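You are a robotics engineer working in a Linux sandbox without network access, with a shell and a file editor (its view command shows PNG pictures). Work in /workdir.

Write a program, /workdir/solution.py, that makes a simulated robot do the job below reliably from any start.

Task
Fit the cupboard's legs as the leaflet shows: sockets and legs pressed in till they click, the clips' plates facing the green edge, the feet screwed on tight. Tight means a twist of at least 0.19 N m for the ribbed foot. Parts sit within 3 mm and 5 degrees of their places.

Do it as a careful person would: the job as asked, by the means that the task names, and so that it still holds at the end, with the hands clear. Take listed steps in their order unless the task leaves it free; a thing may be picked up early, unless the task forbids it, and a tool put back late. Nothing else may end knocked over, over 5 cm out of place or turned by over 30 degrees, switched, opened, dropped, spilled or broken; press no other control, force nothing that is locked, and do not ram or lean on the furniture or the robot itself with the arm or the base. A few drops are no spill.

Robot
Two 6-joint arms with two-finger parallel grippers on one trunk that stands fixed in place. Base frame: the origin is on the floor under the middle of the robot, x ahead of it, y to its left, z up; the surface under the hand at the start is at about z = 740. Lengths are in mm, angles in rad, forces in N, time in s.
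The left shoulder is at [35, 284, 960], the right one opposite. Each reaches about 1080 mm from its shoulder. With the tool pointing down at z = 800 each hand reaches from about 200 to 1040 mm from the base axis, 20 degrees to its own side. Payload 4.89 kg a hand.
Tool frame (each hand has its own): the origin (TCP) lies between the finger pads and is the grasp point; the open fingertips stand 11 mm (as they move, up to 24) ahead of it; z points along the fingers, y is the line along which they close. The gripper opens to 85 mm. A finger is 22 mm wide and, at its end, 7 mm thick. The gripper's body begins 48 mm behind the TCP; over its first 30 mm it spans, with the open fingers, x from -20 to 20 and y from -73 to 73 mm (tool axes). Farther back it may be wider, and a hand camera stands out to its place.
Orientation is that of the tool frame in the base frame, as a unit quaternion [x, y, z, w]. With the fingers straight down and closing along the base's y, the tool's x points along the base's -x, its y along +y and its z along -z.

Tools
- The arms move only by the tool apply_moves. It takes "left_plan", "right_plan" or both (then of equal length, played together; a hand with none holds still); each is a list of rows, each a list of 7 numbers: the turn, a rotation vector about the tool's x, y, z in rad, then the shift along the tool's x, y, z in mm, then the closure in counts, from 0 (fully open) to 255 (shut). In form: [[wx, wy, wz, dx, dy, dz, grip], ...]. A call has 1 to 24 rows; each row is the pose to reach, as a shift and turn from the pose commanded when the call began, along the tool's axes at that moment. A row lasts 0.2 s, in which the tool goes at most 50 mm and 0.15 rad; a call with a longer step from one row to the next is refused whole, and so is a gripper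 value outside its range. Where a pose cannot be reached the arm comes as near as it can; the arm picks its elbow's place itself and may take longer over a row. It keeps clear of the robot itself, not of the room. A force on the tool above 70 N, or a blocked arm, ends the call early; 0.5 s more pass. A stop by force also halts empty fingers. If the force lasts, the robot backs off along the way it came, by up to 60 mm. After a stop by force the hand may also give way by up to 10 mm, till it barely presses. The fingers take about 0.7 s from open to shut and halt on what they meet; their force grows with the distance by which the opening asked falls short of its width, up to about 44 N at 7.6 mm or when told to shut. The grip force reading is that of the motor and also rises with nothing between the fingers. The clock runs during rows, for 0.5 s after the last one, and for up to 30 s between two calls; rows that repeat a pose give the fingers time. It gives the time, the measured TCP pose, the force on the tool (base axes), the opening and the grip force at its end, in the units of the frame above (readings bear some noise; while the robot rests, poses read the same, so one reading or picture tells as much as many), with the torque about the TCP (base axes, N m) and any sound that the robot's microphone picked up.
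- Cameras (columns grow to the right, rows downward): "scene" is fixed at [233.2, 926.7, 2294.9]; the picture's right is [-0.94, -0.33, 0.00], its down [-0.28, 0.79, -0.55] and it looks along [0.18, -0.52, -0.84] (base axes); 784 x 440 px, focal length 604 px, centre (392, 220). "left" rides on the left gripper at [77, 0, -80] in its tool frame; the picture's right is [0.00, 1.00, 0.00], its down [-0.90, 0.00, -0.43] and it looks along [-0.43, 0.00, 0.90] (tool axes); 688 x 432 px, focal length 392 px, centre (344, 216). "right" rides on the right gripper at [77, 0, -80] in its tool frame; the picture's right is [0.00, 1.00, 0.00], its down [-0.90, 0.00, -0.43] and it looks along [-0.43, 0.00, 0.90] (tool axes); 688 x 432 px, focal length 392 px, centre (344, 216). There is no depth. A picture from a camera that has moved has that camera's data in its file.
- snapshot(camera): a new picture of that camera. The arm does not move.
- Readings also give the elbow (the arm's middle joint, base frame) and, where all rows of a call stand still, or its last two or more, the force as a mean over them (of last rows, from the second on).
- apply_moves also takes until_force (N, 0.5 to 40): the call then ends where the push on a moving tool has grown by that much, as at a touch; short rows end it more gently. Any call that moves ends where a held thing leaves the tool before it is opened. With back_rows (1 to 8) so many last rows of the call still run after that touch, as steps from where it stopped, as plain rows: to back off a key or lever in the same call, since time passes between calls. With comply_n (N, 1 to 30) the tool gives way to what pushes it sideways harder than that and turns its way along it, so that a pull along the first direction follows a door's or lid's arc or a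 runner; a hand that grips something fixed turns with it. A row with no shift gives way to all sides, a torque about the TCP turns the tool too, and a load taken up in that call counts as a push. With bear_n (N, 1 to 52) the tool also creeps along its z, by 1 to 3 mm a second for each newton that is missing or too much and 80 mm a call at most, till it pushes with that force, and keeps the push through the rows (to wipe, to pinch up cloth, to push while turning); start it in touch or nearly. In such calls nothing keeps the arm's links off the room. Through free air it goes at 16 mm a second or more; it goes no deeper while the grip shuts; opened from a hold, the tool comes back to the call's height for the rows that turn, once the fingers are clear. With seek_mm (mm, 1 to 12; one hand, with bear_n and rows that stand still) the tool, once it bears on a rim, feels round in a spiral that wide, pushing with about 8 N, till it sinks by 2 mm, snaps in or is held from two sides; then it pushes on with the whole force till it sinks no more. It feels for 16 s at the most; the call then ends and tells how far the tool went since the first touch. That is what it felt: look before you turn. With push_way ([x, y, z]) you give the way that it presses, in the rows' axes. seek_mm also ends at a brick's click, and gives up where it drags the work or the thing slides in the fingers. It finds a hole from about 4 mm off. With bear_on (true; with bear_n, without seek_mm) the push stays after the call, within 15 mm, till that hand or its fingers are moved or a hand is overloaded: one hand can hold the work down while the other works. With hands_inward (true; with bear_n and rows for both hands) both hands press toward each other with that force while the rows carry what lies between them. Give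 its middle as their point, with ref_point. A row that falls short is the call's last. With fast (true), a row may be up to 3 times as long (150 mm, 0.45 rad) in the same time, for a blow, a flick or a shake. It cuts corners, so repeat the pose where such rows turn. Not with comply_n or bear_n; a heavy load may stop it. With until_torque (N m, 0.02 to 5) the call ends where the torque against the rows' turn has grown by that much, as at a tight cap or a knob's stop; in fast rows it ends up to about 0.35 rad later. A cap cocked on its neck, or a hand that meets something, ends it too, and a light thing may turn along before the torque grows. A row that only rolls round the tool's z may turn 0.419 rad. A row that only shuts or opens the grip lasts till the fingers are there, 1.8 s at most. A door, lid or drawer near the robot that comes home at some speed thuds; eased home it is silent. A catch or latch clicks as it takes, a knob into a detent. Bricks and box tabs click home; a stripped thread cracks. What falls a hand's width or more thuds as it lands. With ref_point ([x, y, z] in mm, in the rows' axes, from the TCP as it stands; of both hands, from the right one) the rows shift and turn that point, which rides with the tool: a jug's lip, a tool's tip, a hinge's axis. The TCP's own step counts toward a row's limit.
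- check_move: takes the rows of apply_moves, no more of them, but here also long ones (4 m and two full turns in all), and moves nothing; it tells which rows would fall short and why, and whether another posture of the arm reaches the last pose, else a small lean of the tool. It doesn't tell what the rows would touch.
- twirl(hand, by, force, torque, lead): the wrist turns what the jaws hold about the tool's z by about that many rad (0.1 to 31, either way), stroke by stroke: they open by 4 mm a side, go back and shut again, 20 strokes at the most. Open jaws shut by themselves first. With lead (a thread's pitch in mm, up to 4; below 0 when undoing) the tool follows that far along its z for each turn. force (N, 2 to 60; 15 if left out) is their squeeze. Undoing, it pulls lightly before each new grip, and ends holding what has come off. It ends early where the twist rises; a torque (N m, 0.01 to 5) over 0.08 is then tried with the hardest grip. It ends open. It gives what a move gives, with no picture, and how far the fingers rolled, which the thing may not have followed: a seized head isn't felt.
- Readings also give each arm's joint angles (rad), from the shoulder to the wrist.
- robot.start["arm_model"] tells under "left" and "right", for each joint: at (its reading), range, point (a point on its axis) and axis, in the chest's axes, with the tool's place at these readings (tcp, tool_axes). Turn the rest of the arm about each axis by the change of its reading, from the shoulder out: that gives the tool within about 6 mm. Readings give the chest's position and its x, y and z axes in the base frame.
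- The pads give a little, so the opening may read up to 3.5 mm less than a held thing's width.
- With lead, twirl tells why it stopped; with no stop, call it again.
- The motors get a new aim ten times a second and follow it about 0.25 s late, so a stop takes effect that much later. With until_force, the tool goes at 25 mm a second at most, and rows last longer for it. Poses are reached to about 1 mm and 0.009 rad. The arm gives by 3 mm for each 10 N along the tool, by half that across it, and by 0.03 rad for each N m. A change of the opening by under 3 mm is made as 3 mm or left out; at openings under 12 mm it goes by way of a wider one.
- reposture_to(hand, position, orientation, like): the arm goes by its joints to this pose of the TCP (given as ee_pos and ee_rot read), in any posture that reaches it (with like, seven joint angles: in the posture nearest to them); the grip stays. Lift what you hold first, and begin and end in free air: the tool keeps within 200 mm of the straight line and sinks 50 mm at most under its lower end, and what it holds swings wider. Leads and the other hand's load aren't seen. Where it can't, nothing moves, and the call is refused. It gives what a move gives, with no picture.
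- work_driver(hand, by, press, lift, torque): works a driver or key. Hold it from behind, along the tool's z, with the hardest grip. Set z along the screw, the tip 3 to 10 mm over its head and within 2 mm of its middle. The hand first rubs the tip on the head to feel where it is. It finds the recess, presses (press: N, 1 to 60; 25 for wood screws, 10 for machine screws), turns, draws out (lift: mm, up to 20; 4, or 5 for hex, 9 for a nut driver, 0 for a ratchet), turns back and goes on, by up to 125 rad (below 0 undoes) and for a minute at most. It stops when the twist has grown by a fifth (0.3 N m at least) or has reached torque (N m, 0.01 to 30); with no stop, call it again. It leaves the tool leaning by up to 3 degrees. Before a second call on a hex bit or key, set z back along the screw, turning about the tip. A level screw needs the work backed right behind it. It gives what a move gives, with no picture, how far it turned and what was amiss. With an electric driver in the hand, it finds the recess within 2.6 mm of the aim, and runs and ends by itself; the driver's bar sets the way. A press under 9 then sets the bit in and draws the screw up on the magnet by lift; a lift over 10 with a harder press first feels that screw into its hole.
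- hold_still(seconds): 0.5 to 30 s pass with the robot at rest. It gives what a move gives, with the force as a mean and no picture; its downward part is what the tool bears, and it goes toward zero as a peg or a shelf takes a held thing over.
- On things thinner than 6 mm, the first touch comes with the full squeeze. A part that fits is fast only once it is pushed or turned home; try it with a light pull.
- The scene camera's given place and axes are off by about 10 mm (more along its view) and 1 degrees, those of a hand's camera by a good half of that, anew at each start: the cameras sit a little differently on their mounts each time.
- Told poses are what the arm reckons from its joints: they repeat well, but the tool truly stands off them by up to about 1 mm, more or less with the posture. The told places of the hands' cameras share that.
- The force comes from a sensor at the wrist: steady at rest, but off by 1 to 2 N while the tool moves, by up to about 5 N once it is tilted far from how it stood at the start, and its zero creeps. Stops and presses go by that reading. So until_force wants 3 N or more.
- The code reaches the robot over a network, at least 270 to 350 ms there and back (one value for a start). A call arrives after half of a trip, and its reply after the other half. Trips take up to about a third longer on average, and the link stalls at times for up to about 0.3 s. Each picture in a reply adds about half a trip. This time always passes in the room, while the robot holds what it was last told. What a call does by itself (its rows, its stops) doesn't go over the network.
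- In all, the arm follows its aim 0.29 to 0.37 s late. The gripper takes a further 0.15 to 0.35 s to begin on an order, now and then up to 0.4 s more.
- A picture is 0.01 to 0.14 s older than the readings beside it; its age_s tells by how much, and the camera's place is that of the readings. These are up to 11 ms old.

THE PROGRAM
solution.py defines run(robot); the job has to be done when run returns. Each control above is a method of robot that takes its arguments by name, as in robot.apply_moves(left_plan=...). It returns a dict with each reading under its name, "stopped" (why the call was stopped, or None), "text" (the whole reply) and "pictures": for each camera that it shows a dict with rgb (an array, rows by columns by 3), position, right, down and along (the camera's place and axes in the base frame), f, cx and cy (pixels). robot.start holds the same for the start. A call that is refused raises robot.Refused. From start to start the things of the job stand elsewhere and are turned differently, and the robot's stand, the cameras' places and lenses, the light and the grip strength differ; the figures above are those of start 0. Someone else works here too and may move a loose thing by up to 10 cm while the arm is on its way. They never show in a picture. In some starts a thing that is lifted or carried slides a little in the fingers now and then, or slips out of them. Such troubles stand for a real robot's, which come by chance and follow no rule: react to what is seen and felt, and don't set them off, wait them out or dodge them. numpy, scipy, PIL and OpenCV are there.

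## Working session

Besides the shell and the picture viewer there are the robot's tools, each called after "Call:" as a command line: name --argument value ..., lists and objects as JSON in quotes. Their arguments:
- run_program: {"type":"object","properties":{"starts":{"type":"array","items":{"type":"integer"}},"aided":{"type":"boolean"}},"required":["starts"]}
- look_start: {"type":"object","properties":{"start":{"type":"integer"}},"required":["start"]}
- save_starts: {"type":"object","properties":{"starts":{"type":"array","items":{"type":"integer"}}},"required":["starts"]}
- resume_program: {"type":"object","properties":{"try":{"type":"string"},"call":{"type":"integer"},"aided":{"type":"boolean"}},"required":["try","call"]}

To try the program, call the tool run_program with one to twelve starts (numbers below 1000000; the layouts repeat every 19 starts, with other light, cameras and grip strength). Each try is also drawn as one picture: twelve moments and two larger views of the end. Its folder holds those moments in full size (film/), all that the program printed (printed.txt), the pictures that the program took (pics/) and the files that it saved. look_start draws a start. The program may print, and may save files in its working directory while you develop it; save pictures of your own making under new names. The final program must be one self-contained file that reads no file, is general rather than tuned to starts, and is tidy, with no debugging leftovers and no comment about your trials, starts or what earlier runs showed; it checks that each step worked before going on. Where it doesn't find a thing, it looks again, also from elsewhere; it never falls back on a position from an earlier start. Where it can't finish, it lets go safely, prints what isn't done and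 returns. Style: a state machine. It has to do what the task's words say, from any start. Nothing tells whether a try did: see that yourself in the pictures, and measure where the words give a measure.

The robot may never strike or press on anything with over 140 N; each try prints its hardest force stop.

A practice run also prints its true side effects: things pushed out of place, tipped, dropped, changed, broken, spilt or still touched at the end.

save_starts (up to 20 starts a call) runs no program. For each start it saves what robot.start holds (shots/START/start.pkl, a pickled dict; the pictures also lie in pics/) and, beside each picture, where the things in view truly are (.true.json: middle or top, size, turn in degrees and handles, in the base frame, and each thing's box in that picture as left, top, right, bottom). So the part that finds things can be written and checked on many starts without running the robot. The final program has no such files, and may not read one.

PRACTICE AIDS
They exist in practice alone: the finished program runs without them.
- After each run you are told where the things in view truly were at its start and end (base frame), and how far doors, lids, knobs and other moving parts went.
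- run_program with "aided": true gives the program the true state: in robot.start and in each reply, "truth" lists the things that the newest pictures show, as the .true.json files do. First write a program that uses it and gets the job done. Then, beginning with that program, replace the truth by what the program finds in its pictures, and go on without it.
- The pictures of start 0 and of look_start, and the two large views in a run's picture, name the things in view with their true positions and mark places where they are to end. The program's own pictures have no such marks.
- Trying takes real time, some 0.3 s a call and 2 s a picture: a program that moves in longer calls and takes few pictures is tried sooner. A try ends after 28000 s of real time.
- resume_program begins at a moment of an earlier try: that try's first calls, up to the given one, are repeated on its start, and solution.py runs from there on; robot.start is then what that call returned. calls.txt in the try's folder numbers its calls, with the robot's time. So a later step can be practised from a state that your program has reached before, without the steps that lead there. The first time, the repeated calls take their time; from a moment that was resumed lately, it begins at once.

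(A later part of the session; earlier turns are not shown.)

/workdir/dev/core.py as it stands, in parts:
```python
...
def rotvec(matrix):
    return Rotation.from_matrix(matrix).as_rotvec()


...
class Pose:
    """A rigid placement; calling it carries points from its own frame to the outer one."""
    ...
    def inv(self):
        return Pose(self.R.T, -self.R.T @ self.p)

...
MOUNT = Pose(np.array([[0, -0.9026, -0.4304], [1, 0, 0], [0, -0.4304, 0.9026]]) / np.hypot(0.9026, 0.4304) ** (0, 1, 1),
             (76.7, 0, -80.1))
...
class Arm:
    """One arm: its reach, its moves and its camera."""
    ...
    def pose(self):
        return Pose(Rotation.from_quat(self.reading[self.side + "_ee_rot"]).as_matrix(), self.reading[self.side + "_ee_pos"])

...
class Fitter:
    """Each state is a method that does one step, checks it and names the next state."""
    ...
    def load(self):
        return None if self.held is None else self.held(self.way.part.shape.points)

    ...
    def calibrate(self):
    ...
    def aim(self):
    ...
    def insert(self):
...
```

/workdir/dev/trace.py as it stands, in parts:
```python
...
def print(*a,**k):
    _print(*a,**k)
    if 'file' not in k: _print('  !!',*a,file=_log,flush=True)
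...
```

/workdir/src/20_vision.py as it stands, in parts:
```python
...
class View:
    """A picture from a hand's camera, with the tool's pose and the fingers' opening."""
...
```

```bash
cd /workdir && cat src/20_vision.py
```

```text
# -------------------------------------------------------------------------------------- vision

def disc(radius):
    return cv2.getStructuringElement(cv2.MORPH_ELLIPSE, (2 * int(radius) + 1,) * 2)


def paint(canvas, outlines, value=1):
    """Fill the convex hull of each set of picture points."""
    for uv in outlines:
        hull = cv2.convexHull(np.round(uv * 16).astype(np.int32))
        cv2.fillConvexPoly(canvas, hull, value, shift=4)
    return canvas


class View:
    """A picture from a hand's camera, with the tool's pose and the fingers' opening."""

    def __init__(self, picture, mount, gap):
        axes = np.stack([picture["right"], picture["down"], picture["along"]], axis=1)
        self.tool = Pose(rot(rotvec(axes)), picture["position"]) @ MOUNT.inv()
        self.mount = mount
        self.fingers = finger_shape(gap)
        self.rgb = np.asarray(picture["rgb"])[..., :3]
        self.smooth = cv2.GaussianBlur(self.rgb.astype(np.float32), (0, 0), 0.8)
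        self.focal, self.centre = picture["f"], np.array([picture["cx"], picture["cy"]]) - 0.5
        self.extent = np.array(self.rgb.shape[1::-1])

    @property
    def camera(self):
        return self.tool @ self.mount

    def project(self, points):
        q = self.camera.inv()(points)
        return q[..., :2] / np.maximum(q[..., 2:], 5) * self.focal + self.centre

    def on_level(self, uv, z):
        """Where the rays through picture points meet the level z."""
        uv, camera = np.atleast_2d(uv), self.camera
        rays = np.c_[(uv - self.centre) / self.focal, np.ones(len(uv))] @ camera.R.T
        return camera.p + rays * (z - camera.p[2]) / np.minimum(rays[:, 2:], -0.05)

    def pixels_per_mm(self, point):
        return self.focal / max(self.camera.inv()(point)[2], 5)

    def contains(self, uv, margin=0):
        return ((uv >= margin) & (uv <= self.extent - 1 - margin)).all(-1)

    def outlines(self, shape, pose):
        """Picture points around each convex piece of a shape, cut off just in front of the camera."""
        for hull in shape.hulls:
            points = pose(hull)
            depth = self.camera.inv()(points)[:, 2] - 20
            ahead = depth > 0
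            if ahead.any():
                share = (depth[ahead, None] / (depth[ahead, None] - depth[~ahead]))[..., None]
                cuts = points[ahead, None] * (1 - share) + points[~ahead] * share
                yield self.project(np.vstack([points[ahead], cuts.reshape(-1, 3)]))

    def mask(self, shape, pose, grown=0):
        canvas = paint(np.zeros(self.rgb.shape[:2], np.uint8), self.outlines(shape, pose))
        return cv2.dilate(canvas, disc(grown)) > 0

    def sample(self, image, uv):
        uv = uv.astype(np.float32)
        return cv2.remap(image, uv[..., 0], uv[..., 1], cv2.INTER_CUBIC, borderMode=cv2.BORDER_REPLICATE)

    def colours(self, board=None):
        """Masks of the colours that matter, judged against the colour of the wooden table."""
        image = self.smooth + 8
        unseen = self.mask(self.fingers, self.tool, 10 if self.mount is MOUNT else 4)
        usable = ~unseen if board is None else ~unseen & ~self.mask(BOARD, board, 4)
        pixels = image[::3, ::3][usable[::3, ::3]]
        pixels = pixels[(pixels[:, 0] > 70) & (pixels[:, 0] > pixels[:, 1])]
        if len(pixels) < 300:
            wood = np.percentile(image[~unseen], 70, axis=0) * (0.8, 0.65, 0.46)
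        else:
            warmth = (pixels[:, 0] + pixels[:, 1]) / pixels[:, 2]
            wood = np.median(pixels[warmth >= np.percentile(warmth, 40)], axis=0)
        r, g, b = np.moveaxis(image / wood, 2, 0)
        blue = np.log(b / r)
        green = (np.log(g / r) > 0.17) & (np.log(b / g) < 0.16) & (g > 0.4)
        return {"unseen": unseen, "green": green, "paper": (blue > 0.2) & (g > 1.12),
                "orange": (np.log(r / g) > 0.15) & (r > 0.3),
                "grey": ~green & ((blue > 0.3) & (g < 1.12) | (r + g < 0.62)), "shade": g}

    def holes(self):
        """Picture points of the middles of dark round spots on a bright ground."""
        grey = self.rgb.astype(np.float32).mean(2)
        ground = cv2.morphologyEx(cv2.GaussianBlur(grey, (0, 0), 1.5), cv2.MORPH_CLOSE, np.ones((31, 31)))
        depth = 1 - grey / np.maximum(ground, 1)
        count, labels, stats, _ = cv2.connectedComponentsWithStats(((depth > 0.4) & (ground > 110)).astype(np.uint8))
        found = []
        for k in range(1, count):
            x, y, w, h, area = stats[k]
            if 12 < area < 900 and area > 0.62 * w * h and self.contains(np.array([[x, y], [x + w, y + h]]), 3).all():
                box = np.s_[y - 2:y + h + 2, x - 2:x + w + 2]
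                weight = ((depth[box] - 0.2) / 0.4).clip(0, 1) * cv2.dilate((labels[box] == k).astype(np.uint8), disc(1))
                found.append((np.mgrid[box][::-1] * weight).sum((1, 2)) / weight.sum())
        return np.array(found).reshape(-1, 2)

    def visible_edges(self, shape, pose, blockers=(), around=None):
        """Edge samples in sight: their places, picture points, picture normals and the share in sight."""
        eye = pose.inv()(self.camera.p)
        points, tangents = shape.edges(eye)
        if around is not None:
            keep = np.linalg.norm(pose(points) - around[0], axis=1) < around[1]
            points, tangents = points[keep], tangents[keep]
        keep = ~shape.hides(points, eye)
        points, tangents = pose(points[keep]), tangents[keep] @ pose.R.T
        uv = self.project(points)
        along = self.project(points + 0.1 * tangents) - uv
        keep = self.contains(uv, 4) & (np.linalg.norm(along, axis=1) > 1e-3)
        for other, place in [(self.fingers, self.tool), *blockers]:
            keep &= ~other.hides(place.inv()(points), place.inv()(self.camera.p), grown=1.2)
        return points[keep], uv[keep], unit(along[keep, ::-1] * (1, -1)), keep.mean() if len(keep) else 0.0

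    def contrast_across(self, uv, normals, reach):
        """Offsets along each normal, and the colour change and the contrast found there."""
        steps = np.arange(-reach - 1, reach + 1.1, 0.5)
        profile = self.sample(self.smooth, uv[:, None] + steps[:, None] * normals[:, None])
        change = np.linalg.norm(profile[:, 2:] - profile[:, :-2], axis=2)
        return steps[1:-1], change, change / (profile[:, 1:-1].mean(2).clip(0) + 25)

    def nearest_edges(self, uv, normals, reach):
        """For each point, the offset of the likeliest edge along its normal, and that edge's contrast."""
        steps, change, contrast = self.contrast_across(uv, normals, reach)
        peak = (change[:, 1:-1] >= change[:, 2:]) & (change[:, 1:-1] >= change[:, :-2])
        merit = peak * contrast[:, 1:-1].clip(0, 0.4) * np.exp(-(steps[1:-1] / reach) ** 2)
        i, k = np.arange(len(uv)), merit.argmax(1) + 1
        a, b, c = change[i, k - 1], change[i, k], change[i, k + 1]
        offset = steps[k] + 0.25 * ((a - c) / np.minimum(a - 2 * b + c, -1e-6)).clip(-1, 1)
        return offset, np.where(merit.max(1) > 0, contrast[i, k], 0)

    def best_shift(self, uv, normals, reach):
        """Offsets along the normals of the picture shift that lays most points on edges."""
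        steps, _, contrast = self.contrast_across(uv, normals, reach + 1)
        grid = np.mgrid[-reach:reach + 1, -reach:reach + 1].reshape(2, -1).T
        grid = grid[np.hypot(*grid.T) <= reach]
        index = np.round((grid @ normals.T - steps[0]) * 2).astype(int)
        merit = np.tanh(contrast / 0.3)[np.arange(len(uv)), index].mean(1) * (1 - 0.08 * (grid ** 2).sum(1) / reach ** 2)
        return normals @ grid[merit.argmax()]


@dataclass
class Fit:
    pose: Pose
    score: float = 0.0      # share of the edges in sight that the picture bears out
    sight: float = 0.0      # share of the edges that are in sight


def fit_edges(view, shape, guess, leeway, frame=np.eye(3), search=0.0, blockers=(), around=None):
    """Move a shape from its guessed pose till its edges lie on those in the picture.

    leeway gives the likely error in the three shifts and three turns along the axes of frame;
    search is how many mm away from the guess to look for the shape as a whole.
    """
    basis = np.kron(np.eye(2), frame) * leeway
    pivot = guess(shape.middle) if around is None else around[0]
    shift_reach = int(min(search * view.pixels_per_mm(pivot), 45))
    state, pose = np.zeros(6), guess
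    for reach in ([None] if shift_reach > 1 else []) + [4, 3, 2, 1.5, 1.5]:
        points, uv, normals, sight = view.visible_edges(shape, pose, blockers, around)
        if len(points) < 15:
            return Fit(guess)
        if reach is None:
            offset, weight = view.best_shift(uv, normals, shift_reach), np.ones(len(uv))
        else:
            offset, contrast = view.nearest_edges(uv, normals, reach)
            weight = ((contrast - 0.04) / 0.2).clip(0, 1)
        q = view.camera.inv()(points)
        pull = np.c_[normals, -(normals * q[:, :2]).sum(1) / q[:, 2]] * view.focal / q[:, 2:] @ view.camera.R.T
        jacobian = np.c_[pull, np.cross(points - pivot, pull)] @ basis
        step = np.zeros(6)
        for _ in range(4):
            trust = weight / (1 + ((offset - jacobian @ step) / (0.3 * (reach or 1e3))) ** 2)
            weighted = jacobian.T * trust * min(1, 200 / len(points))
            step = np.linalg.solve(weighted @ jacobian + np.eye(6), weighted @ offset - state)
        state += step
        shift, turn = np.split(basis @ state, 2)
        pose = Pose(rot(turn), pivot + shift) @ Pose(p=-pivot) @ guess
    return Fit(pose, float(np.mean((np.abs(offset - jacobian @ step) < 1.1) * (weight > 0.15))), sight)


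def place_sheet(views, evidence, points, weights, candidates):
    """The (x, y, yaw) at which weighted points of a sheet best meet each view's evidence, and its merit."""
    def merit(places):
        total = np.zeros(len(places))
        for first in range(0, len(places), 4000):
            x, y, yaw = places[first:first + 4000].T[..., None]
            world = np.stack([x + points[:, 0] * np.cos(yaw) - points[:, 1] * np.sin(yaw),
                              y + points[:, 0] * np.sin(yaw) + points[:, 1] * np.cos(yaw), points[:, 2] + 0 * x], -1)
            for view, image in zip(views, evidence):
                uv = view.project(world).astype(np.float32)
                total[first:first + 4000] += cv2.remap(image, uv[..., 0], uv[..., 1], cv2.INTER_NEAREST) @ weights
        return total / np.abs(weights).sum() / len(views)

    places = candidates
    for step in (8, 4, 2, 0):
        merits = merit(places)
        best = places[merits.argmax()]
        places = best + np.array(list(itertools.product(range(-3, 4), repeat=3))) * (step, step, step / 300)
    return best, merits.max()


def signed(mask, unseen):
    return cv2.GaussianBlur(np.where(unseen, 0, np.where(mask, 1, -1)).astype(np.float32), (0, 0), 4)


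def border(x0, x1, y0, y1, z=0.0):
    """Points around a rectangle."""
    along = np.linspace(0, 1, 6, endpoint=False)[:, None]
    corners = np.array([(x0, y0, z), (x1, y0, z), (x1, y1, z), (x0, y1, z)])
    return np.vstack([a + along * (b - a) for a, b in zip(corners, np.roll(corners, -1, 0))])


def grid(*axes):
    return np.stack(np.meshgrid(*axes, indexing="ij"), -1).reshape(-1, len(axes))


def find_board(views, z):
    """The board's rough pose from its white face and its green edge, or None."""
    masks = [view.colours() for view in views]
    inside = np.vstack([border(-170, 170, -123, 123, z), border(-80, 80, -60, 60, z)[::2]])
    outside = border(-196, 196, -149, 149, z)
    weights = np.r_[np.ones(len(inside)), -np.ones(len(outside))]
    candidates = grid(np.arange(420, 900, 15), np.arange(-330, 331, 15), np.radians(np.arange(0, 180, 6)))
    evidence = [signed(mask["paper"], mask["unseen"]) for mask in masks]
    (x, y, yaw), merit = place_sheet(views, evidence, np.vstack([inside, outside]), weights, candidates)
    poses = [flat(x, y, z, yaw + turn) @ Pose(p=5 * EY) for turn in (0, np.pi)]
    margin = Shape(boxes=[((-170, -165, 0), (170, -125, 0))])
    green = [sum((mask["green"] & view.mask(margin, pose)).sum() for view, mask in zip(views, masks)) for pose in poses]
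    return poses[np.argmax(green)] if merit > 0.3 and max(green) > 3 * min(green) + 200 else None


def find_leaflet(views, board):
    """The pose of the leaflet that leans behind the work, or None."""
    evidence = []
    for view in views:
        masks = view.colours(board)
        paper = masks["paper"] & ~view.mask(BOARD, board, 8)
        evidence.append(signed(cv2.morphologyEx(paper.astype(np.uint8), cv2.MORPH_CLOSE, disc(12)) > 0, masks["unseen"]))
    inside = np.vstack([border(-196, 196, 14, 311), border(-150, 150, 50, 200)])
    outside = border(-226, 226, -16, 345)
    weights = np.r_[np.ones(len(inside)), np.full(len(outside), -1.5)]
    table = board.p[2] - BOARD_THICKNESS
    points = Pose(LEAFLET_LEAN, EZ * table)(np.vstack([inside, outside]))
    candidates = grid(np.arange(board.p[0] + 120, 1200, 20), np.arange(-500, 501, 20), np.radians(np.arange(-138, -41, 6)))
    (x, y, yaw), merit = place_sheet(views, evidence, points, weights, candidates)
    return flat(x, y, table, yaw) @ Pose(LEAFLET_LEAN) if merit > 0.15 else None


def calibrate_camera(views, board):
    """The camera's pose on the hand and the board's pose from the holes in several views, or None."""
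    spots = [view.holes() for view in views]

    def apply(state):
        for view in views:
            view.mount = MOUNT @ Pose(rot(state[3:6]), state[:3])
        return board.moved(state[6:9], EZ * state[9])

    def pair(view, seen, holes, slide, gate):
        if not len(seen):
            return np.zeros(0, int), seen
        errors = view.on_level(seen, holes[0, 2])[None] - holes[:, None]
        shifts = [np.zeros(3)] + [e for e in errors.reshape(-1, 3) if np.linalg.norm(e) < slide]
        gaps = max((np.linalg.norm(errors - shift, axis=2) for shift in shifts), key=lambda g: (gate - g.min(1)).clip(0).sum())
        index = np.flatnonzero(gaps.min(1) < gate)
        return index, seen[gaps.argmin(1)[index]]

    def errors(state):
        holes = apply(state)(HOLES)
        return np.concatenate([(view.project(holes[index]) - seen).ravel() for view, (index, seen) in zip(views, pairs)])

    state = np.zeros(10)
    likely = np.array([30, 30, 30, 0.05, 0.05, 0.05, 100, 100, 1, 1])
    for slide, gate in ((30, 9), (12, 5), (0, 2), (0, 1.2)):
        holes = apply(state)(HOLES)
        pairs = [pair(view, seen, holes, slide, gate) for view, seen in zip(views, spots)]
        if sum(len(index) >= 7 for index, _ in pairs) < 4:
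            return None
        state = least_squares(lambda s: np.r_[errors(s), s / likely], state, loss="soft_l1", f_scale=0.5, x_scale=likely).x
    if np.sqrt(np.mean(errors(state) ** 2)) > 0.7:
        return None
    return views[0].mount, apply(state)


def surface_under(point, board):
    """The height of the board or the table under a point."""
    on_board = BOARD.distance(board.inv()(point) * (1, 1, 0)) < 1
    return board.p[2] - (0 if on_board else BOARD_THICKNESS)


def resting(kind, rest, yaw, middle, surface):
    """The pose of a part that rests on the level surface with its middle above a given point."""
    turn, height = RESTS[kind][rest]
    turn = rot(EZ * yaw) @ turn
    return Pose(turn, (*(middle - turn @ SHAPES[kind].middle)[:2], surface + height))


def yaw_choices(kind, rest):
    """The turns about the vertical at which a resting part looks different."""
    if abs(RESTS[kind][rest][0][2, 2]) > 0.99 and kind != "clip":
        return np.radians(np.arange(0, 90, 10)) if kind == "socket" else [0.0]
    return np.radians(np.arange(0, 360, 10))


RESTING_LEEWAY = (10, 10, 0.3, 0.001, 0.001, 0.2)


def fit_part(view, kind, guess, leeway, frame=np.eye(3), search=3.0, blockers=()):
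    """Fit a part's edges. The turns of a leg's thread look alike, so several starts along it are tried."""
    shape = SHAPES[kind]
    slides = range(-10, 11, 2) if kind == "leg" else [0]
    fits = [fit_edges(view, shape, guess @ Pose(p=EZ * slide), leeway, frame, 0 if slide else search, blockers) for slide in slides]
    best = max(fits, key=lambda fit: fit.score)
    return fit_edges(view, shape, best.pose, leeway, frame, 0, blockers)


def fit_held(view, kind, held):
    """Fit a part in the fingers, where it may have slid or swung about their closing line."""
    guess = view.tool @ held
    across = unit(np.cross(view.tool.R[:, 1], guess.axis))
    frame = np.stack([across, np.cross(guess.axis, across), guess.axis], 1)
    leeway = (3, 1, 3, 0.008, 0.04, 0.02)
    return fit_part(view, kind, guess, leeway, frame)


class Finder:
    """Finds the loose parts in one view: blobs of their colours, then outlines, then edges."""

    def __init__(self, view, board, known, may_lie_at):
        self.view, self.board, self.known, self.may_lie_at = view, board, known, may_lie_at
        self.masks = view.colours(board)
        self.unseen = self.masks["unseen"].copy()
        for shape, pose in known:
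            self.unseen |= view.mask(shape, pose, 3)

    def parts(self):
        found = []
        for colour, kinds in (("orange", ["clip"]), ("grey", ["socket", "foot", "leg"])):
            for part in self.explain((self.masks[colour] & ~self.unseen).astype(np.uint8), kinds):
                if all(apart(part.middle, other.middle) > 25 for other in found):
                    found.append(part)
        return found

    def is_gone(self, part):
        """Whether the picture shows the part's place, and little of its colour there."""
        seen = self.view.mask(part.shape, part.pose) & ~self.unseen
        sight = self.view.visible_edges(part.shape, part.pose, self.known)[3]
        colour = self.masks["orange" if part.kind == "clip" else "grey"]
        return sight > 0.6 and seen.any() and colour[seen].mean() < 0.35

    def explain(self, blobs, kinds):
        """Take the thickest blob that is left, again and again, and see which part it is."""
        view, table = self.view, self.board.p[2] - BOARD_THICKNESS
        filled = np.zeros_like(blobs)
        closed = cv2.morphologyEx(blobs, cv2.MORPH_CLOSE, disc(2))
        for contour in cv2.findContours(closed, cv2.RETR_LIST, cv2.CHAIN_APPROX_SIMPLE)[0]:
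            if cv2.contourArea(contour) < (70 * view.pixels_per_mm(view.on_level(contour[0], table)[0])) ** 2:
                cv2.drawContours(filled, [contour], 0, 1, -1)
        filled |= blobs
        thickness = cv2.distanceTransform(np.pad(filled, 1), cv2.DIST_L2, 3)[1:-1, 1:-1]
        for _ in range(80):
            _, radius, _, seed = cv2.minMaxLoc(thickness)
            if radius < 5:
                return
            place = view.on_level(seed, table + 25)[0]
            part = None
            if 9 < radius / view.pixels_per_mm(place) < 42 and self.may_lie_at(place):
                part = self.identify(filled, kinds, place)
            cv2.circle(thickness, seed, int(1.6 * radius), 0, -1)
            if part:
                thickness[view.mask(part.shape, part.pose, 4)] = 0
                yield part

    def identify(self, filled, kinds, place):
        """The part near a place that best explains the blob there, or None."""
        view = self.view
        surface = surface_under(place, self.board)
        scale = 0.6 / view.pixels_per_mm(place)
        window = np.c_[np.eye(2) * scale, 70 - scale * view.project(place)]
        evidence = np.where(self.unseen, 0, np.where(filled, 1, -1)).astype(np.float32)
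        evidence = cv2.warpAffine(cv2.blur(evidence, (max(1, round(1 / scale)),) * 2), window, (141, 141))
        guesses = []
        for kind in kinds:
            for rest in RESTS[kind]:
                matches = [self.match(evidence, window, SHAPES[kind], resting(kind, rest, yaw, place, surface))
                           for yaw in yaw_choices(kind, rest)]
                merit, pose = max(matches, key=lambda match: match[0])
                guesses.append(Part(kind, rest, pose, merit))
        guesses.sort(key=lambda guess: -guess.score)
        parts = [self.measure(guess) for guess in guesses[:4] if guess.score > max(0.45, guesses[0].score - 0.25)]
        return max((part for part in parts if part and part.score > 1.15), key=lambda part: part.score, default=None)

    def match(self, evidence, window, shape, pose):
        """Slide a shape's outline over the evidence; gives the merit and the pose of the best match."""
        view = self.view
        outlines = [uv @ window[:, :2] + window[:, 2] - 22 for uv in view.outlines(shape, pose)]
        inside = paint(np.zeros((97, 97), np.uint8), outlines)
        rim = cv2.dilate(inside, disc(4)) - inside
        template = (0.6 * inside / max(inside.sum(), 1) - 0.4 * rim / max(rim.sum(), 1)).astype(np.float32)
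        _, merit, _, at = cv2.minMaxLoc(cv2.matchTemplate(evidence, template, cv2.TM_CCORR))
        middle = pose(shape.middle)
        shifted = view.on_level(view.project(middle) + (np.array(at) - 22) / window[0, 0], middle[2])[0]
        return merit, pose.moved(shifted - middle)

    def measure(self, guess):
        """Fit a guess to the edges; gives the part if the picture bears it out."""
        kind, shape, pose = guess.kind, guess.shape, guess.pose
        if kind == "leg":
            reverse = pose @ Pose(rot(EX * np.pi), 2 * shape.middle)
            pose = max(pose, reverse, key=self.roughness)
        fit = fit_part(self.view, kind, pose, RESTING_LEEWAY, blockers=self.known)
        if fit.sight < 0.8 or fit.score < 0.4:
            return None
        shade = np.median(self.masks["shade"][self.view.mask(shape, fit.pose)])
        if kind == "leg" and shade < 0.35 or kind in ("socket", "foot") and shade > 0.8:
            return None
        return Part(kind, guess.rest, fit.pose, guess.score + fit.score, self.view.pixels_per_mm(guess.middle))

    def roughness(self, leg):
        """How rough a leg looks where its thread should be."""
        toward = heading(leg.inv()(self.view.camera.p))
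        z, angle = np.meshgrid(np.arange(76, 102, 0.5), toward + np.linspace(-0.7, 0.7, 7))
        uv = self.view.project(leg(np.stack([16 * np.cos(angle), 16 * np.sin(angle), z], -1)))
        shade = np.log(self.view.sample(self.view.smooth, uv).mean(2).clip(5))
        return np.median(np.abs(np.diff(shade, axis=1)).mean(1))
```

```bash
cd /workdir && cat src/50_plan.py dev/trace.py dev/build.sh; ls runs/015_start19; head -60 runs/015_start19/trace.txt; head -40 runs/015_start19/calls.txt
```

```text
# ------------------------------------------------------------------------------------ planning

PITCHES = (0, 0.25, -0.25, 0.5, -0.5, 0.7, -0.7, 0.785, -0.785, 0.9, -0.9)
CIRCLE = np.radians(np.arange(0, 360, 15))
SPREADS = (20.0, 9.0)   # how much wider than a part the fingers open to take it, with room and without
RELEASE = 14.0          # and to let it go


@dataclass
class Grasp:
    arm: Arm
    part: Part
    tool: Pose
    width: float
    opening: float
    cost: float = 0.0

    @property
    def held(self):
        """The part's pose in the tool's frame; a round part is reckoned from the fingers' closing line."""
        held = self.tool.inv() @ self.part.pose
        if self.part.kind in ("leg", "foot"):
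            held = held @ Pose(rot(EZ * wrap(heading(held.R[1]) - np.pi / 2, np.pi)))
        return held

    @property
    def outlook(self):
        """Where the tool waits, with all of the part in sight."""
        return self.tool.raised(45) @ Pose(p=-40 * EZ)


@dataclass
class Goal:
    """Where a part is to go: a slot, with the part's pose on the board, or a place to put it down."""
    slot: Slot
    pose: Pose
    cost: float
    rest: str = ""


def lean(tool):
    return np.arccos(np.clip(-tool.axis[2], -1, 1))


def finger_places(part, board):
    """The tool poses, each as deep as it can be, that have the part between the fingers; with the widths."""
    upright = abs(part.pose.axis[2]) > 0.99
    yaws = part.pose.yaw + CIRCLE if upright else heading(part.pose.axis) + np.array([0, np.pi])
    rolls = (0, 0.26, -0.26) if part.kind == "leg" and not upright else (0,)
    attitudes = [rot(part.pose.axis * roll) @ tool_axes(yaw, pitch) for yaw in yaws for pitch in PITCHES for roll in rolls]
    depths = (11, 9, 7, 5, 3)
    for width, height in RECIPES[part.kind].grips:
        pinch = part.pose(EZ * height)
        tools = [Pose(axes, pinch + axes[:, 2] * (depth - fingertip(width))) for axes in attitudes for depth in depths]
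        balls = placed(hand_balls(width + 5) + (0, 0, 1, 0), tools)
        above = (balls[..., 2] - balls[..., 3]).min(1) - surface_under(pinch, board)
        free = ((distance_to(part.shape, part.pose, balls) > 1.2) & (above > 3)).reshape(-1, len(depths))
        for k in np.flatnonzero(free.any(1)):
            yield tools[k * len(depths) + free[k].argmax()], width


def grasps(bench, arms, part, slot=None):
    """The ways in which the arms can take a part, the easiest first."""
    options = list(finger_places(part, bench.board))
    space, found = bench.space(without=slot or part), []
    for arm, width, spread in itertools.product(arms, {width for _, width in options}, SPREADS):
        opening = width + spread
        ways = [Grasp(arm, part, tool, width, opening) for tool, w in options if w == width]
        cost = space.cost(arm, [way.tool for way in ways], (width, opening)) + 1.5 * (spread < SPREADS[0])
        cost += space.cost(arm, [way.outlook for way in ways], (opening,), least=12)
        cost += space.cost(arm, [way.tool.raised(22) @ Pose(p=-20 * EZ) for way in ways], (opening,)) / 2
        for way, awkward in zip(ways, cost):
            camera_low = max(0, -way.tool.R[2, 0])
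            plate_hidden = part.kind == "clip" and way.tool.axis @ part.pose.R[:, 1] > -0.3
            askew = abs(way.tool.R[2, 1]) > 0.1
            way.cost = awkward + 2 * lean(way.tool) ** 2 + 1.5 * (camera_low ** 2 + plate_hidden + askew)
        found += [way for way in ways if np.isfinite(way.cost)]
    return sorted(found, key=lambda way: way.cost)


def placing_cost(space, arm, tools, width, hover):
    """How awkward it is to bring a part down to each of these tool poses and let it go."""
    leans = np.array([lean(tool) for tool in tools])
    cost = np.where(leans < 1.0, 2 * leans ** 2, np.inf)
    for height, openings in ((0, (width, width + RELEASE)), (hover / 2, (width + RELEASE,)), (hover, (width + RELEASE,))):
        able = np.flatnonzero(np.isfinite(cost))
        if len(able):
            cost[able] += space.cost(arm, [tools[k].raised(height) for k in able], openings) / (3 if height else 1)
    return cost


def best_slot(bench, grasp, held):
    """The easiest slot for the part as it is held, or None."""
    recipe = RECIPES[grasp.part.kind]
    turns = [Pose(rot(EZ * 2 * np.pi * k / recipe.turns)) for k in range(recipe.turns)]
    goals = [Goal(slot, slot.home @ turn, apart(bench.board(slot.corner), grasp.part.middle) / 400 - bench.board(slot.corner)[0] / 500)
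             for slot in bench.due() if not slot.filled for turn in turns]
    tools = [bench.board @ goal.pose @ held.inv() for goal in goals]
    for goal, cost in zip(goals, placing_cost(bench.space(without=grasp.part), grasp.arm, tools, grasp.width, recipe.hover)):
        goal.cost += cost
    return min((goal for goal in goals if np.isfinite(goal.cost)), key=lambda goal: goal.cost, default=None)


def direct_grasp(bench, arm, part, enough=6):
    """The best grasp by which this arm can take a part straight to a slot, or None."""
    found = []
    for grasp in grasps(bench, [arm], part):
        goal = best_slot(bench, grasp, grasp.held)
        if goal:
            grasp.cost += goal.cost
            found.append(grasp)
            if len(found) == enough:
                break
    return min(found, key=lambda grasp: grasp.cost, default=None)


def free_spots(bench, part):
    """Level places with room around them, the handiest for both arms first."""
    others = [other.middle for other in bench.loose if other is not part] + [bench.board(corner) for corner in CORNERS]
    spots = [bench.board((x, y, 0)) for x, y in grid((0, -45, 45), (0, -55, 55))]
    spots += [np.array((x, y, bench.table)) for x, y in grid(np.arange(440, 850, 45), np.arange(-450, 451, 45))
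              if BOARD.distance(bench.board.inv()((x, y, bench.table))) > 70]
    room = [min(apart(spot, other) for other in others) for spot in spots]
    ranked = sorted(zip(spots, room), key=lambda entry: apart(entry[0], (560, 0)) - 3 * min(entry[1], 130))
    return [spot for spot, room in ranked if room > 85 and bench.may_lie_at(spot + 100 * EX)]


def best_stopover(bench, arms, grasp, held):
    """Where to put the held part down so that one of the arms, if any are given, can fit it from there; or None."""
    part = grasp.part
    space, tries = bench.space(without=part), 0
    rest = next(iter(RESTS[part.kind]))
    for spot in free_spots(bench, part):
        poses = [resting(part.kind, rest, yaw, spot, spot[2]) for yaw in CIRCLE]
        costs = placing_cost(space, grasp.arm, [pose @ held.inv() for pose in poses], grasp.width, 45)
        order = [k for k in np.argsort(costs) if np.isfinite(costs[k])]
        for k in order[::3]:
            trial = copy.copy(bench)
            trial.loose = [other for other in bench.loose if other is not part]
            if not arms or any(direct_grasp(trial, arm, Part(part.kind, rest, poses[k]), 1) for arm in arms):
                return Goal(None, poses[k], costs[k], rest)
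            tries += 1
            if tries > 12:
                return None
    return None


def stopover_grasp(bench, arms, part):
    """A grasp by which a part can be brought to a better place, or None."""
    ways = grasps(bench, arms, part)
    return next((way for way in ways[:3] + ways[3::6][:6] if best_stopover(bench, arms, way, way.held)), None)


def follow_part(bench, way, part):
    """The same grasp for the part as it was measured anew, or None if it lies too differently."""
    options = [(np.linalg.norm(other.tool.p - way.tool.p) / 12 + np.linalg.norm(rotvec(other.tool.R @ way.tool.R.T)) / 0.16, other)
               for other in grasps(bench, [way.arm], part) if other.opening == way.opening]
    change, other = min(options, key=lambda option: option[0], default=(np.inf, None))
    same_end = part.pose.axis @ way.part.pose.axis > 0.9
    return other if change < 1.3 and same_end else None


def best_viewpoint(space, arm, target, distance, yaws, pitches, taken, load=None):
    """A route to a pose that looks at the target, if possible from a side not yet taken; or None."""
    poses = [arm.viewpoint(target, distance * scale, yaw, pitch) for scale in (1, 0.85, 1.2) for yaw in yaws for pitch in pitches]
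    cost = space.cost(arm, poses, (arm.gap,), least=19)
    for k, pose in enumerate(poses):
        camera = pose @ arm.mount
        cost[k] += 0.25 * np.linalg.norm(rotvec(pose.R @ arm.aim.R.T)) + 2 * (1 + camera.axis[2])
        cost[k] += 4 * abs(np.linalg.norm(camera.p - target) / distance - 1)
        cost[k] += sum(np.exp(-np.linalg.norm(camera.p - place) / 70) for place in taken) * 4
    for k in np.argsort(cost)[:12]:
        route = space.route(arm, poses[k], load) if np.isfinite(cost[k]) else None
        if route:
            return route
    return None


def upright_tool(space, arm, point, opening, height):
    """The easiest upright tool pose at a point, with the wrist mid-way in its roll and room above; or None."""
    poses = [Pose(tool_axes(yaw), point) for yaw in CIRCLE]
    cost = space.cost(arm, poses, (opening,)) + space.cost(arm, [pose.raised(height) for pose in poses], (opening,))
    cost += arm.posture(poses)[1] ** 2
    return poses[cost.argmin()] if np.isfinite(cost.min()) else None


# ---- development tracing
import pickle, time
np.set_printoptions(precision=1,suppress=True,linewidth=200)
_log=open('trace.txt','w'); _pics=[]
def T(*a): print(*a,file=_log,flush=True)
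def _p(p): return f'{p.p} yaw {np.degrees(p.yaw):.1f} ax {p.axis*100}'
_print=print
def print(*a,**k):
    _print(*a,**k)
    if 'file' not in k: _print('  !!',*a,file=_log,flush=True)
_F=[None]
def _wrap(name):
    f=getattr(Fitter,name)
    def g(self):
        _F[0]=self; t=time.process_time(); T(f'[{self.arm.reading["time_s"]:.0f}s #{_n[0]}] {name.upper()} {self.arm.side}')
        r=f(self)
        if name=='choose' and r is State.APPROACH: w=self.way; T('    ',w.part.kind,w.part.rest,w.part.middle,w.arm.side,'lean %.0f open %.0f cost %.1f'%(np.degrees(lean(w.tool)),w.opening,w.cost),'cpu %.1f'%(time.process_time()-t))
        if name in('calibrate','survey','search'): T('    ',[(p.kind,p.rest[0],p.middle.round()[:2].tolist(),round(p.score,2)) for p in self.bench.loose], _p(self.bench.board), self.bench.leaflet and _p(self.bench.leaflet))
        return r
    setattr(Fitter,name,g)
for _s in State: _wrap(_s.name.lower())
_n=[0]; _call=Arm.call
def call(self,control,**a):
    r=_call(self,control,**a); _n[0]+=1
    h=[l for l in r['text'].split('\n') if l.startswith(('heard','stopped','fingers rolled')) or 'reach' in l]
    st=_F[0]
    if h or 'until_force' in a or abs(self.force).max()>6 or abs(self.twist)>.12: T('      ',control,self.pose.p,'F',self.force,'tw',self.twist,'gap',self.gap,[x[:90] for x in h if 'changed by as much' not in x])
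    return r
Arm.call=call
def look(self):
    r=self.robot.snapshot(camera=self.side); _n[0]+=1
    view=View(r['pictures'][self.side],self.mount,self.gap)
    miss=self.aim.inv()@view.tool
    self.aim=self.aim@Pose(rot(0.5*rotvec(miss.R)),0.5*miss.p)
    b=_F[0].bench; view.n=len(_pics)
    _pics.append(dict(pic={k:(cv2.imencode('.png',v)[1] if k=='rgb' else v) for k,v in r['pictures'][self.side].items()},mount=(self.mount.R,self.mount.p),gap=self.gap,truth=r.get('truth'),side=self.side,
        board=b.board and (b.board.R,b.board.p),held=_F[0].held and (_F[0].held.R,_F[0].held.p),slots=[(s.filled,s.fast,s.done) for s in b.slots]))
    T('       look',view.n,'miss',miss.p); _last[0]=r.get('truth')
    return view
_last=[None]
Arm.look=look
def _truth(c):
    if not _last[0]: return ''
    t=min(_last[0],key=lambda t:np.linalg.norm(np.array(t['centre'])-c)); return f" | truth {t['name']} {t['centre']} yaw {t['yaw']} tilt {t['tilt']}"
_fh=fit_held
def fit_held(view,kind,held):
    f=_fh(view,kind,held); d=(view.tool@held).inv()@f.pose; c=f.pose(SHAPES[kind].middle)
    T('       held',kind,'shift',view.tool.R.T@(c-(view.tool@held)(SHAPES[kind].middle)),'turn',np.degrees(rotvec(d.R)),'score %.2f'%f.score,c,_truth(c)); return f
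_tb=Bench.track_board
def track_board(self,view,corner,blockers=()):
    w=self.board; ok=_tb(self,view,corner,blockers); T('       board',ok,self.board(corner)-w(corner),'%.2f'%np.degrees(self.board.yaw-w.yaw)); return ok
Bench.track_board=track_board
_ms=Bench.measure_slot
def measure_slot(self,view,slot):
    r=_ms(self,view,slot); T('       slot',slot.kind,slot.corner[:2],r and _p(r),_truth(self.board(slot.home(SHAPES[slot.kind].middle)))); return r
Bench.measure_slot=measure_slot
_run=run
def run(robot):
    try: _run(robot)
    finally: pickle.dump(_pics,open('views.pkl','wb'))
#!/bin/bash
# build.sh extra-files... : library + extras -> solution.py ; library alone -> dev/core.py
cd /workdir
cat src/[1-8]*.py > dev/core.py
cat dev/core.py "$@" > solution.py
python3 -c "import ast;ast.parse(open('solution.py').read())"
calls.txt
film
film.png
pics
printed.txt
solution.py
trace.txt
views.pkl
[0s #0] CALIBRATE right
       look 0 miss [ 0.1 -0.2 -1.1]
       look 1 miss [-0.7  0.2 -0.6]
       look 2 miss [-0.5 -0.5  0.6]
       look 3 miss [ 0.5 -0.  -0.7]
       look 4 miss [ 0.7  0.5 -0.2]
       look 5 miss [ 0.6  0.  -0.1]
       look 6 miss [-0.1 -0.3  0.6]
       look 7 miss [ 0.5  0.2 -0.2]
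       look 8 miss [-1.4 -0.5  4.5]
       look 9 miss [-1.1 -0.3  2.2]
       look 10 miss [-1.3 -0.3  1.6]
       look 11 miss [-1.  -0.1  1.5]
  !! calibrate: the right arm did not get where it was sent (None)
[68s #27] RECOVER right
[68s #27] CALIBRATE right
       look 12 miss [-2.4 -1.3  5.3]
       look 13 miss [-0.7 -0.1  2.5]
       look 14 miss [-0.4 -0.6  1.3]
       look 15 miss [-0.9 -0.1  1. ]
  !! calibrate: the right arm did not get where it was sent (None)
[87s #36] RECOVER right
[87s #36] CALIBRATE right
       look 16 miss [-2.5  0.2  4.9]
       look 17 miss [0.2 0.8 2.8]
       look 18 miss [-0.3 -1.3  1.7]
  !! calibrate: the right arm did not get where it was sent (None)
[101s #43] RECOVER right
[101s #43] CALIBRATE right
       look 19 miss [-1.5  0.3  5.1]
       look 20 miss [-0.3 -0.3  2.6]
       look 21 miss [-0.2  0.2  1.7]
       look 22 miss [ 0.3 -0.1  1.9]
  !! calibrate: the right arm did not get where it was sent (None)
[118s #52] RECOVER right
[118s #52] CALIBRATE right
       look 23 miss [-1.1 -0.7  4.6]
       look 24 miss [-0.9 -0.6  2.7]
       look 25 miss [-2.   0.1  1.5]
       look 26 miss [-1.2  0.5  2. ]
  !! calibrate: the right arm did not get where it was sent (None)
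[134s #61] RECOVER right
[134s #61] CALIBRATE right
       look 27 miss [-0.9 -0.2  5.2]
       look 28 miss [-0.1 -0.5  2.5]
       look 29 miss [-0.4 -0.4  1.5]
       look 30 miss [0.4 0.4 1.8]
  !! calibrate: the right arm did not get where it was sent (None)
[152s #70] RECOVER right
[152s #70] CALIBRATE right
       look 31 miss [-1.3 -1.   4.9]
       look 32 miss [-1.4  0.3  2.4]
       look 33 miss [-0.9 -0.5  0.9]
       look 34 miss [-1.1 -0.1  1.4]
  !! calibrate: the right arm did not get where it was sent (None)
[168s #79] RECOVER right
[168s #79] CALIBRATE right
       look 35 miss [-0.5  0.4  6. ]
       look 36 miss [-1.  -0.4  2.2]
  !! calibrate: the right arm did not get where it was sent (None)
1 2.8 s apply_moves
2 5.2 s apply_moves
3 5.6 s snapshot
4 8.6 s apply_moves
5 9.0 s snapshot
6 11.6 s apply_moves
7 12.0 s snapshot
8 14.8 s apply_moves
9 15.2 s snapshot
10 18.9 s apply_moves
11 19.2 s snapshot
12 22.6 s apply_moves
13 23.0 s snapshot
14 28.3 s apply_moves
15 28.7 s snapshot
16 31.9 s apply_moves
17 32.3 s snapshot
18 49.7 s apply_moves
19 53.6 s apply_moves
20 54.0 s snapshot
21 57.2 s apply_moves
22 57.6 s snapshot
23 60.2 s apply_moves
24 60.6 s snapshot
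25 64.3 s apply_moves
26 64.7 s snapshot
27 67.8 s apply_moves
28 71.4 s apply_moves
29 71.7 s snapshot
30 75.4 s apply_moves
31 75.7 s snapshot
32 78.9 s apply_moves
33 79.2 s snapshot
34 83.5 s apply_moves
35 83.8 s snapshot
36 86.8 s apply_moves
37 90.0 s apply_moves
38 90.4 s snapshot
39 93.6 s apply_moves
40 94.0 s snapshot
```

Call:
save_starts --starts '[19,20,21,22,23,24]'

```text
shots/19: start.pkl, pics/000_scene.true.json, pics/000_right.true.json, pics/000_left.true.json
shots/20: start.pkl, pics/000_scene.true.json, pics/000_right.true.json, pics/000_left.true.json
shots/21: start.pkl, pics/000_scene.true.json, pics/000_right.true.json, pics/000_left.true.json
shots/22: start.pkl, pics/000_scene.true.json, pics/000_right.true.json, pics/000_left.true.json
shots/23: start.pkl, pics/000_scene.true.json, pics/000_right.true.json, pics/000_left.true.json
shots/24: start.pkl, pics/000_scene.true.json, pics/000_right.true.json, pics/000_left.true.json
```

```bash
cd /workdir && cat > dev/mountcheck.py <<'EOF'
import sys,pickle
sys.path.insert(0,'dev')
from core import *
np.set_printoptions(precision=2,suppress=True,linewidth=200)
for n in range(25):
    s=pickle.load(open(f'shots/{n}/start.pkl','rb'))
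    out=[]
    for side in('left','right'):
        P=Pose(Rotation.from_quat(s[side+'_ee_rot']).as_matrix(),s[side+'_ee_pos'])
        pic=s['pictures'][side]
        C=Pose(np.stack([pic['right'],pic['down'],pic['along']],1),pic['position'])
        M=P.inv()@C
        out.append(f"{M.p-MOUNT.p} {np.degrees(rotvec(M.R@MOUNT.R.T))} f {pic['f']:.1f}")
    print(n,*out)
EOF
python3 dev/mountcheck.py
```

```text
0 [ 1.   0.5 -0.8] [-0.01  0.11 -0.02] f 391.9 [-0.3  0.5  0.5] [ 0.    0.11 -0.01] f 391.9
1 [ 0.8  -0.54 -1.2 ] [-0.03 -0.03  0.03] f 391.9 [0.14 0.45 0.55] [-0.12  0.03 -0.08] f 391.9
2 [-0.86 -0.36 -1.05] [-0.02  0.03  0.04] f 391.9 [ 0.2  -0.45  0.5 ] [ 0.03  0.05 -0.08] f 391.9
3 [-0.9  -0.15  0.2 ] [ 0.13  0.06 -0.02] f 391.9 [ 0.3  -0.33  0.4 ] [ 0.14  0.05 -0.02] f 391.9
4 [-0.6  -0.45 -0.8 ] [ 0.02  0.03 -0.03] f 391.9 [ 0.5 -0.3  0.3] [ 0.02 -0.01  0.07] f 391.9
5 [-0.6  -0.35 -1.  ] [ 0.05 -0.04 -0.14] f 391.9 [ 0.34 -0.3   0.35] [ 0.01  0.   -0.06] f 391.9
6 [-0.2  0.7 -1. ] [-0.13 -0.02  0.05] f 391.9 [-0.1 -0.4  0.3] [-0.11 -0.04  0.08] f 391.9
7 [-2.25  0.    2.95] [0.12 0.   0.04] f 391.9 [ 0.4 -0.4  0.4] [ 0.17 -0.02  0.07] f 391.9
8 [-0.7  -0.11 -0.9 ] [-0.08 -0.12  0.  ] f 391.9 [ 0.3 -0.5  0.4] [-0.02 -0.1   0.07] f 391.9
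9 [ 0.7 -0.3 -0.8] [-0.02 -0.   -0.02] f 391.9 [0.4 0.  0.5] [-0.04 -0.04 -0.06] f 391.9
10 [ 0.8  0.6 -0.8] [-0.03 -0.02 -0.01] f 391.9 [0.   0.05 0.5 ] [-0.09  0.01 -0.08] f 391.9
11 [ 0.5   0.68 -1.3 ] [ 0.05 -0.02 -0.13] f 391.9 [-0.4   0.05  0.3 ] [ 0.11  0.02 -0.15] f 391.9
12 [-0.5   0.85  1.5 ] [-0.11 -0.06 -0.08] f 391.9 [-0.76  0.    0.45] [-0.1  -0.01  0.  ] f 391.9
13 [-0.1 -0.2 -0.4] [ 0.01 -0.01  0.05] f 391.9 [ 0.3 -0.4  0.3] [-0.01  0.03 -0.01] f 391.9
14 [-0.6  0.4 -1. ] [-0.05 -0.03  0.  ] f 391.9 [ 0.5  -0.65  0.9 ] [-0.06 -0.06 -0.08] f 391.9
15 [ 0.7  -0.63 -0.8 ] [-0.03 -0.01  0.04] f 391.9 [0.36 0.3  0.55] [-0.   -0.01  0.02] f 391.9
16 [ 0.8  -0.15 -0.8 ] [-0.07  0.06 -0.08] f 391.9 [0.1  0.15 0.5 ] [-0.09  0.06 -0.08] f 391.9
17 [ 0.3  -0.85 -1.  ] [-0.01 -0.05  0.1 ] f 391.9 [0.6  0.26 0.3 ] [0.07 0.02 0.15] f 391.9
18 [ 0.04  0.9  -1.25] [ 0.03  0.01 -0.05] f 391.9 [-0.22 -0.42  0.49] [-0.03  0.06 -0.08] f 391.9
19 [-0.6   0.09 -1.2 ] [-0.11 -0.06  0.04] f 391.9 [-1.7 -0.7  5. ] [-0.1  -0.03 -0.01] f 391.9
20 [-0.7  0.1 -0.9] [-0.03 -0.    0.  ] f 391.9 [ 0.2  -0.25  0.3 ] [ 0.02  0.05 -0.06] f 391.9
21 [ 0.7   0.55 -1.1 ] [-0.06  0.   -0.07] f 391.9 [-0.14 -0.05  0.75] [-0.09 -0.02 -0.05] f 391.9
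22 [ 0.2   0.55 -0.8 ] [ 0.02 -0.04 -0.04] f 391.9 [-0.3   0.15  0.5 ] [-0.   -0.03 -0.  ] f 391.9
23 [ 0.86  0.65 -0.85] [-0.05 -0.1  -0.  ] f 391.9 [-0.2  0.1  0.3] [-0.06 -0.04  0.08] f 391.9
24 [ 0.1  1.1 -0.7] [ 0.02 -0.02  0.09] f 391.9 [-0.3 -0.2  0.4] [-0.02 -0.02  0.08] f 391.9
```

```bash
cd /workdir && cat > dev/exp8.py <<'EOF'

np.set_printoptions(precision=2,suppress=True,linewidth=200)
_look=Arm.look
def look(self):
    r=self.robot.snapshot(camera=self.side); pic=r['pictures'][self.side]
    C=Pose(np.stack([pic['right'],pic['down'],pic['along']],1),pic['position'])
    M=self.pose.inv()@C
    k=self.side+'_ee_pos'
    print(self.side,'mount-MOUNT',M.p-MOUNT.p,'base',self.pose.R@(M.p-MOUNT.p),np.degrees(rotvec(M.R@MOUNT.R.T)),'ee-aim',self.pose.p-self.aim.p, np.degrees(rotvec(self.pose.R@self.aim.R.T)),'snap ee',k in r and np.array(r[k])-self.pose.p)
    return View(pic,self.mount,self.gap)
Arm.look=look
def run(robot):
    f=Fitter(robot); f.calibrate()
    for a in f.arms: print(a.mount.p-MOUNT.p,a.level)
EOF
bash dev/build.sh dev/exp8.py
```

```text
(no output)
```

Call:
run_program --starts '[19]' --aided true

```text
start 19: the program crashed; ended at 83 s after 35 calls; force stops 0; side effects: none; picture: runs/017_start19/film.png
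truly, at the start (base frame, mm): cupboard base middle [661.0, -69.0, 749.0], turned -91.0 degrees; orange plinth clip middle [780.0, 359.0, 750.0], turned -92.0 degrees; orange plinth clip middle [682.0, -528.0, 750.0], turned 177.0 degrees; leg socket middle [732.0, 207.0, 759.0], turned 70.0 degrees; grey leg middle [625.0, 175.0, 757.0], turned -27.0 degrees; ribbed foot middle [543.0, 376.0, 763.0], turned 40.0 degrees; leg socket middle [451.0, -130.0, 759.0], turned 21.0 degrees; grey leg middle [563.0, -351.0, 757.0], turned -6.0 degrees; leg socket middle [455.0, 114.0, 759.0], turned 51.0 degrees; grey leg middle [823.0, 196.0, 757.0], turned -114.0 degrees; ribbed foot middle [581.0, 263.0, 763.0], turned -53.0 degrees; leg socket middle [517.0, -483.0, 759.0], turned -136.0 degrees; grey leg middle [851.0, -322.0, 757.0], turned -7.0 degrees; ribbed foot middle [782.0, -438.0, 763.0], turned 130.0 degrees; leaflet middle [1005.0, -48.0, 873.0], turned -96.0 degrees
truly, at the end (base frame, mm): cupboard base middle [661.0, -69.0, 749.0], turned -91.0 degrees; orange plinth clip middle [682.0, -528.0, 750.0], turned 177.0 degrees; leg socket middle [732.0, 207.0, 759.0], turned 70.0 degrees; grey leg middle [625.0, 175.0, 757.0], turned -27.0 degrees; ribbed foot middle [543.0, 376.0, 763.0], turned 40.0 degrees; leg socket middle [451.0, -130.0, 759.0], turned 21.0 degrees; grey leg middle [563.0, -351.0, 757.0], turned -6.0 degrees; ribbed foot middle [457.0, -252.0, 763.0], turned -30.0 degrees; grey leg middle [823.0, 196.0, 757.0], turned -114.0 degrees; ribbed foot middle [581.0, 263.0, 763.0], turned -53.0 degrees; leg socket middle [517.0, -483.0, 759.0], turned -136.0 degrees; grey leg middle [851.0, -322.0, 757.0], turned -7.0 degrees; ribbed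 foot middle [782.0, -438.0, 763.0], turned 130.0 degrees; leaflet middle [1005.0, -48.0, 873.0], turned -96.0 degrees
ap ee False
left mount-MOUNT [-0.64 -0.22 -0.85] base [ 0.64 -0.22  0.85] [-0.16 -0.1  -0.03] ee-aim [ 0.1  -0.2   0.44] [-0.23  0.11  0.  ] snap ee False
left mount-MOUNT [-0.54 -0.1  -0.95] base [ 0.54 -0.1   0.95] [ 0.07 -0.06 -0.04] ee-aim [-0.3   0.1  -0.06] [0.   0.11 0.  ] snap ee False
left mount-MOUNT [-1.09  0.16 -0.65] base [0.98 0.16 0.8 ] [ 0.01 -0.08  0.  ] ee-aim [-0.65  0.03 -0.16] [0.22 0.1  0.13] snap ee False
left mount-MOUNT [ 0.35 -0.59 -1.36] base [ 0.57 -0.16  1.4 ] [ 0.12 -0.08  0.1 ] ee-aim [-0.37  0.19 -0.26] [ 0.22 -0.03  0.06] snap ee False
left mount-MOUNT [-0.08  0.92 -1.03] base [0.87 0.32 1.03] [-0.08  0.16 -0.01] ee-aim [-0.01 -0.27  0.29] [-0.25 -0.    0.05] snap ee False
left mount-MOUNT [ 1.53  0.27 -0.76] base [0.9  0.6  1.35] [-0.09  0.02 -0.08] ee-aim [-0.34  0.41 -0.31] [-0.02  0.08 -0.13] snap ee False
right mount-MOUNT [-1.05 -0.8   5.15] base [ 1.04 -0.81 -5.15] [-0.23 -0.21  0.03] ee-aim [-0.1   0.    0.14] [-0.11  0.11  0.11] snap ee False
right mount-MOUNT [-2.42 -0.27  4.56] base [ 1.22 -0.23 -5.01] [ 0.04 -0.01  0.04] ee-aim [-0.31 -0.1   0.18] [ 0.36 -0.07  0.07] snap ee False
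right mount-MOUNT [-1.65 -0.05  5.35] base [ 1.64 -0.05 -5.35] [ 0.03 -0.12  0.06] ee-aim [ 0.1  -0.3   0.14] [0.   0.11 0.11] snap ee False
right mount-MOUNT [-1.65 -0.6   5.05] base [ 1.64 -0.62 -5.05] [-0.2  -0.07 -0.07] ee-aim [-0.08  0.    0.38] [-0.23  0.11  0.  ] snap ee False
right mount-MOUNT [-1.69 -1.    5.51] base [ 2.48 -1.   -5.2 ] [-0.05 -0.06 -0.05] ee-aim [-0.08  0.59  0.72] [0.  0.1 0. ] snap ee False
right mount-MOUNT [-2.48 -0.53  4.33] base [-0.11 -1.21 -4.87] [-0.09  0.12 -0.09] ee-aim [0.25 0.43 0.32] [-0.09  0.17 -0.11] snap ee False
right mount-MOUNT [-1.35  0.18  4.78] base [ 0.38  2.04 -4.51] [ 0.08 -0.03 -0.04] ee-aim [-0.09 -0.01  0.57] [ 0.18  0.1  -0.21] snap ee False
right mount-MOUNT [-1.89  0.14  4.95] base [ 0.18 -0.43 -5.28] [ 0.09  0.23 -0.01] ee-aim [0.03 0.21 0.88] [0.09 0.17 0.02] snap ee False
Traceback (most recent call last):
  File "solution.py", line 1648, in run
    f=Fitter(robot); f.calibrate()
                     ~~~~~~~~~~~^^
  File "solution.py", line 1335, in calibrate
    raise Setback("the board's holes don't add up")
<run_path>.Setback: the board's holes don't add up
```

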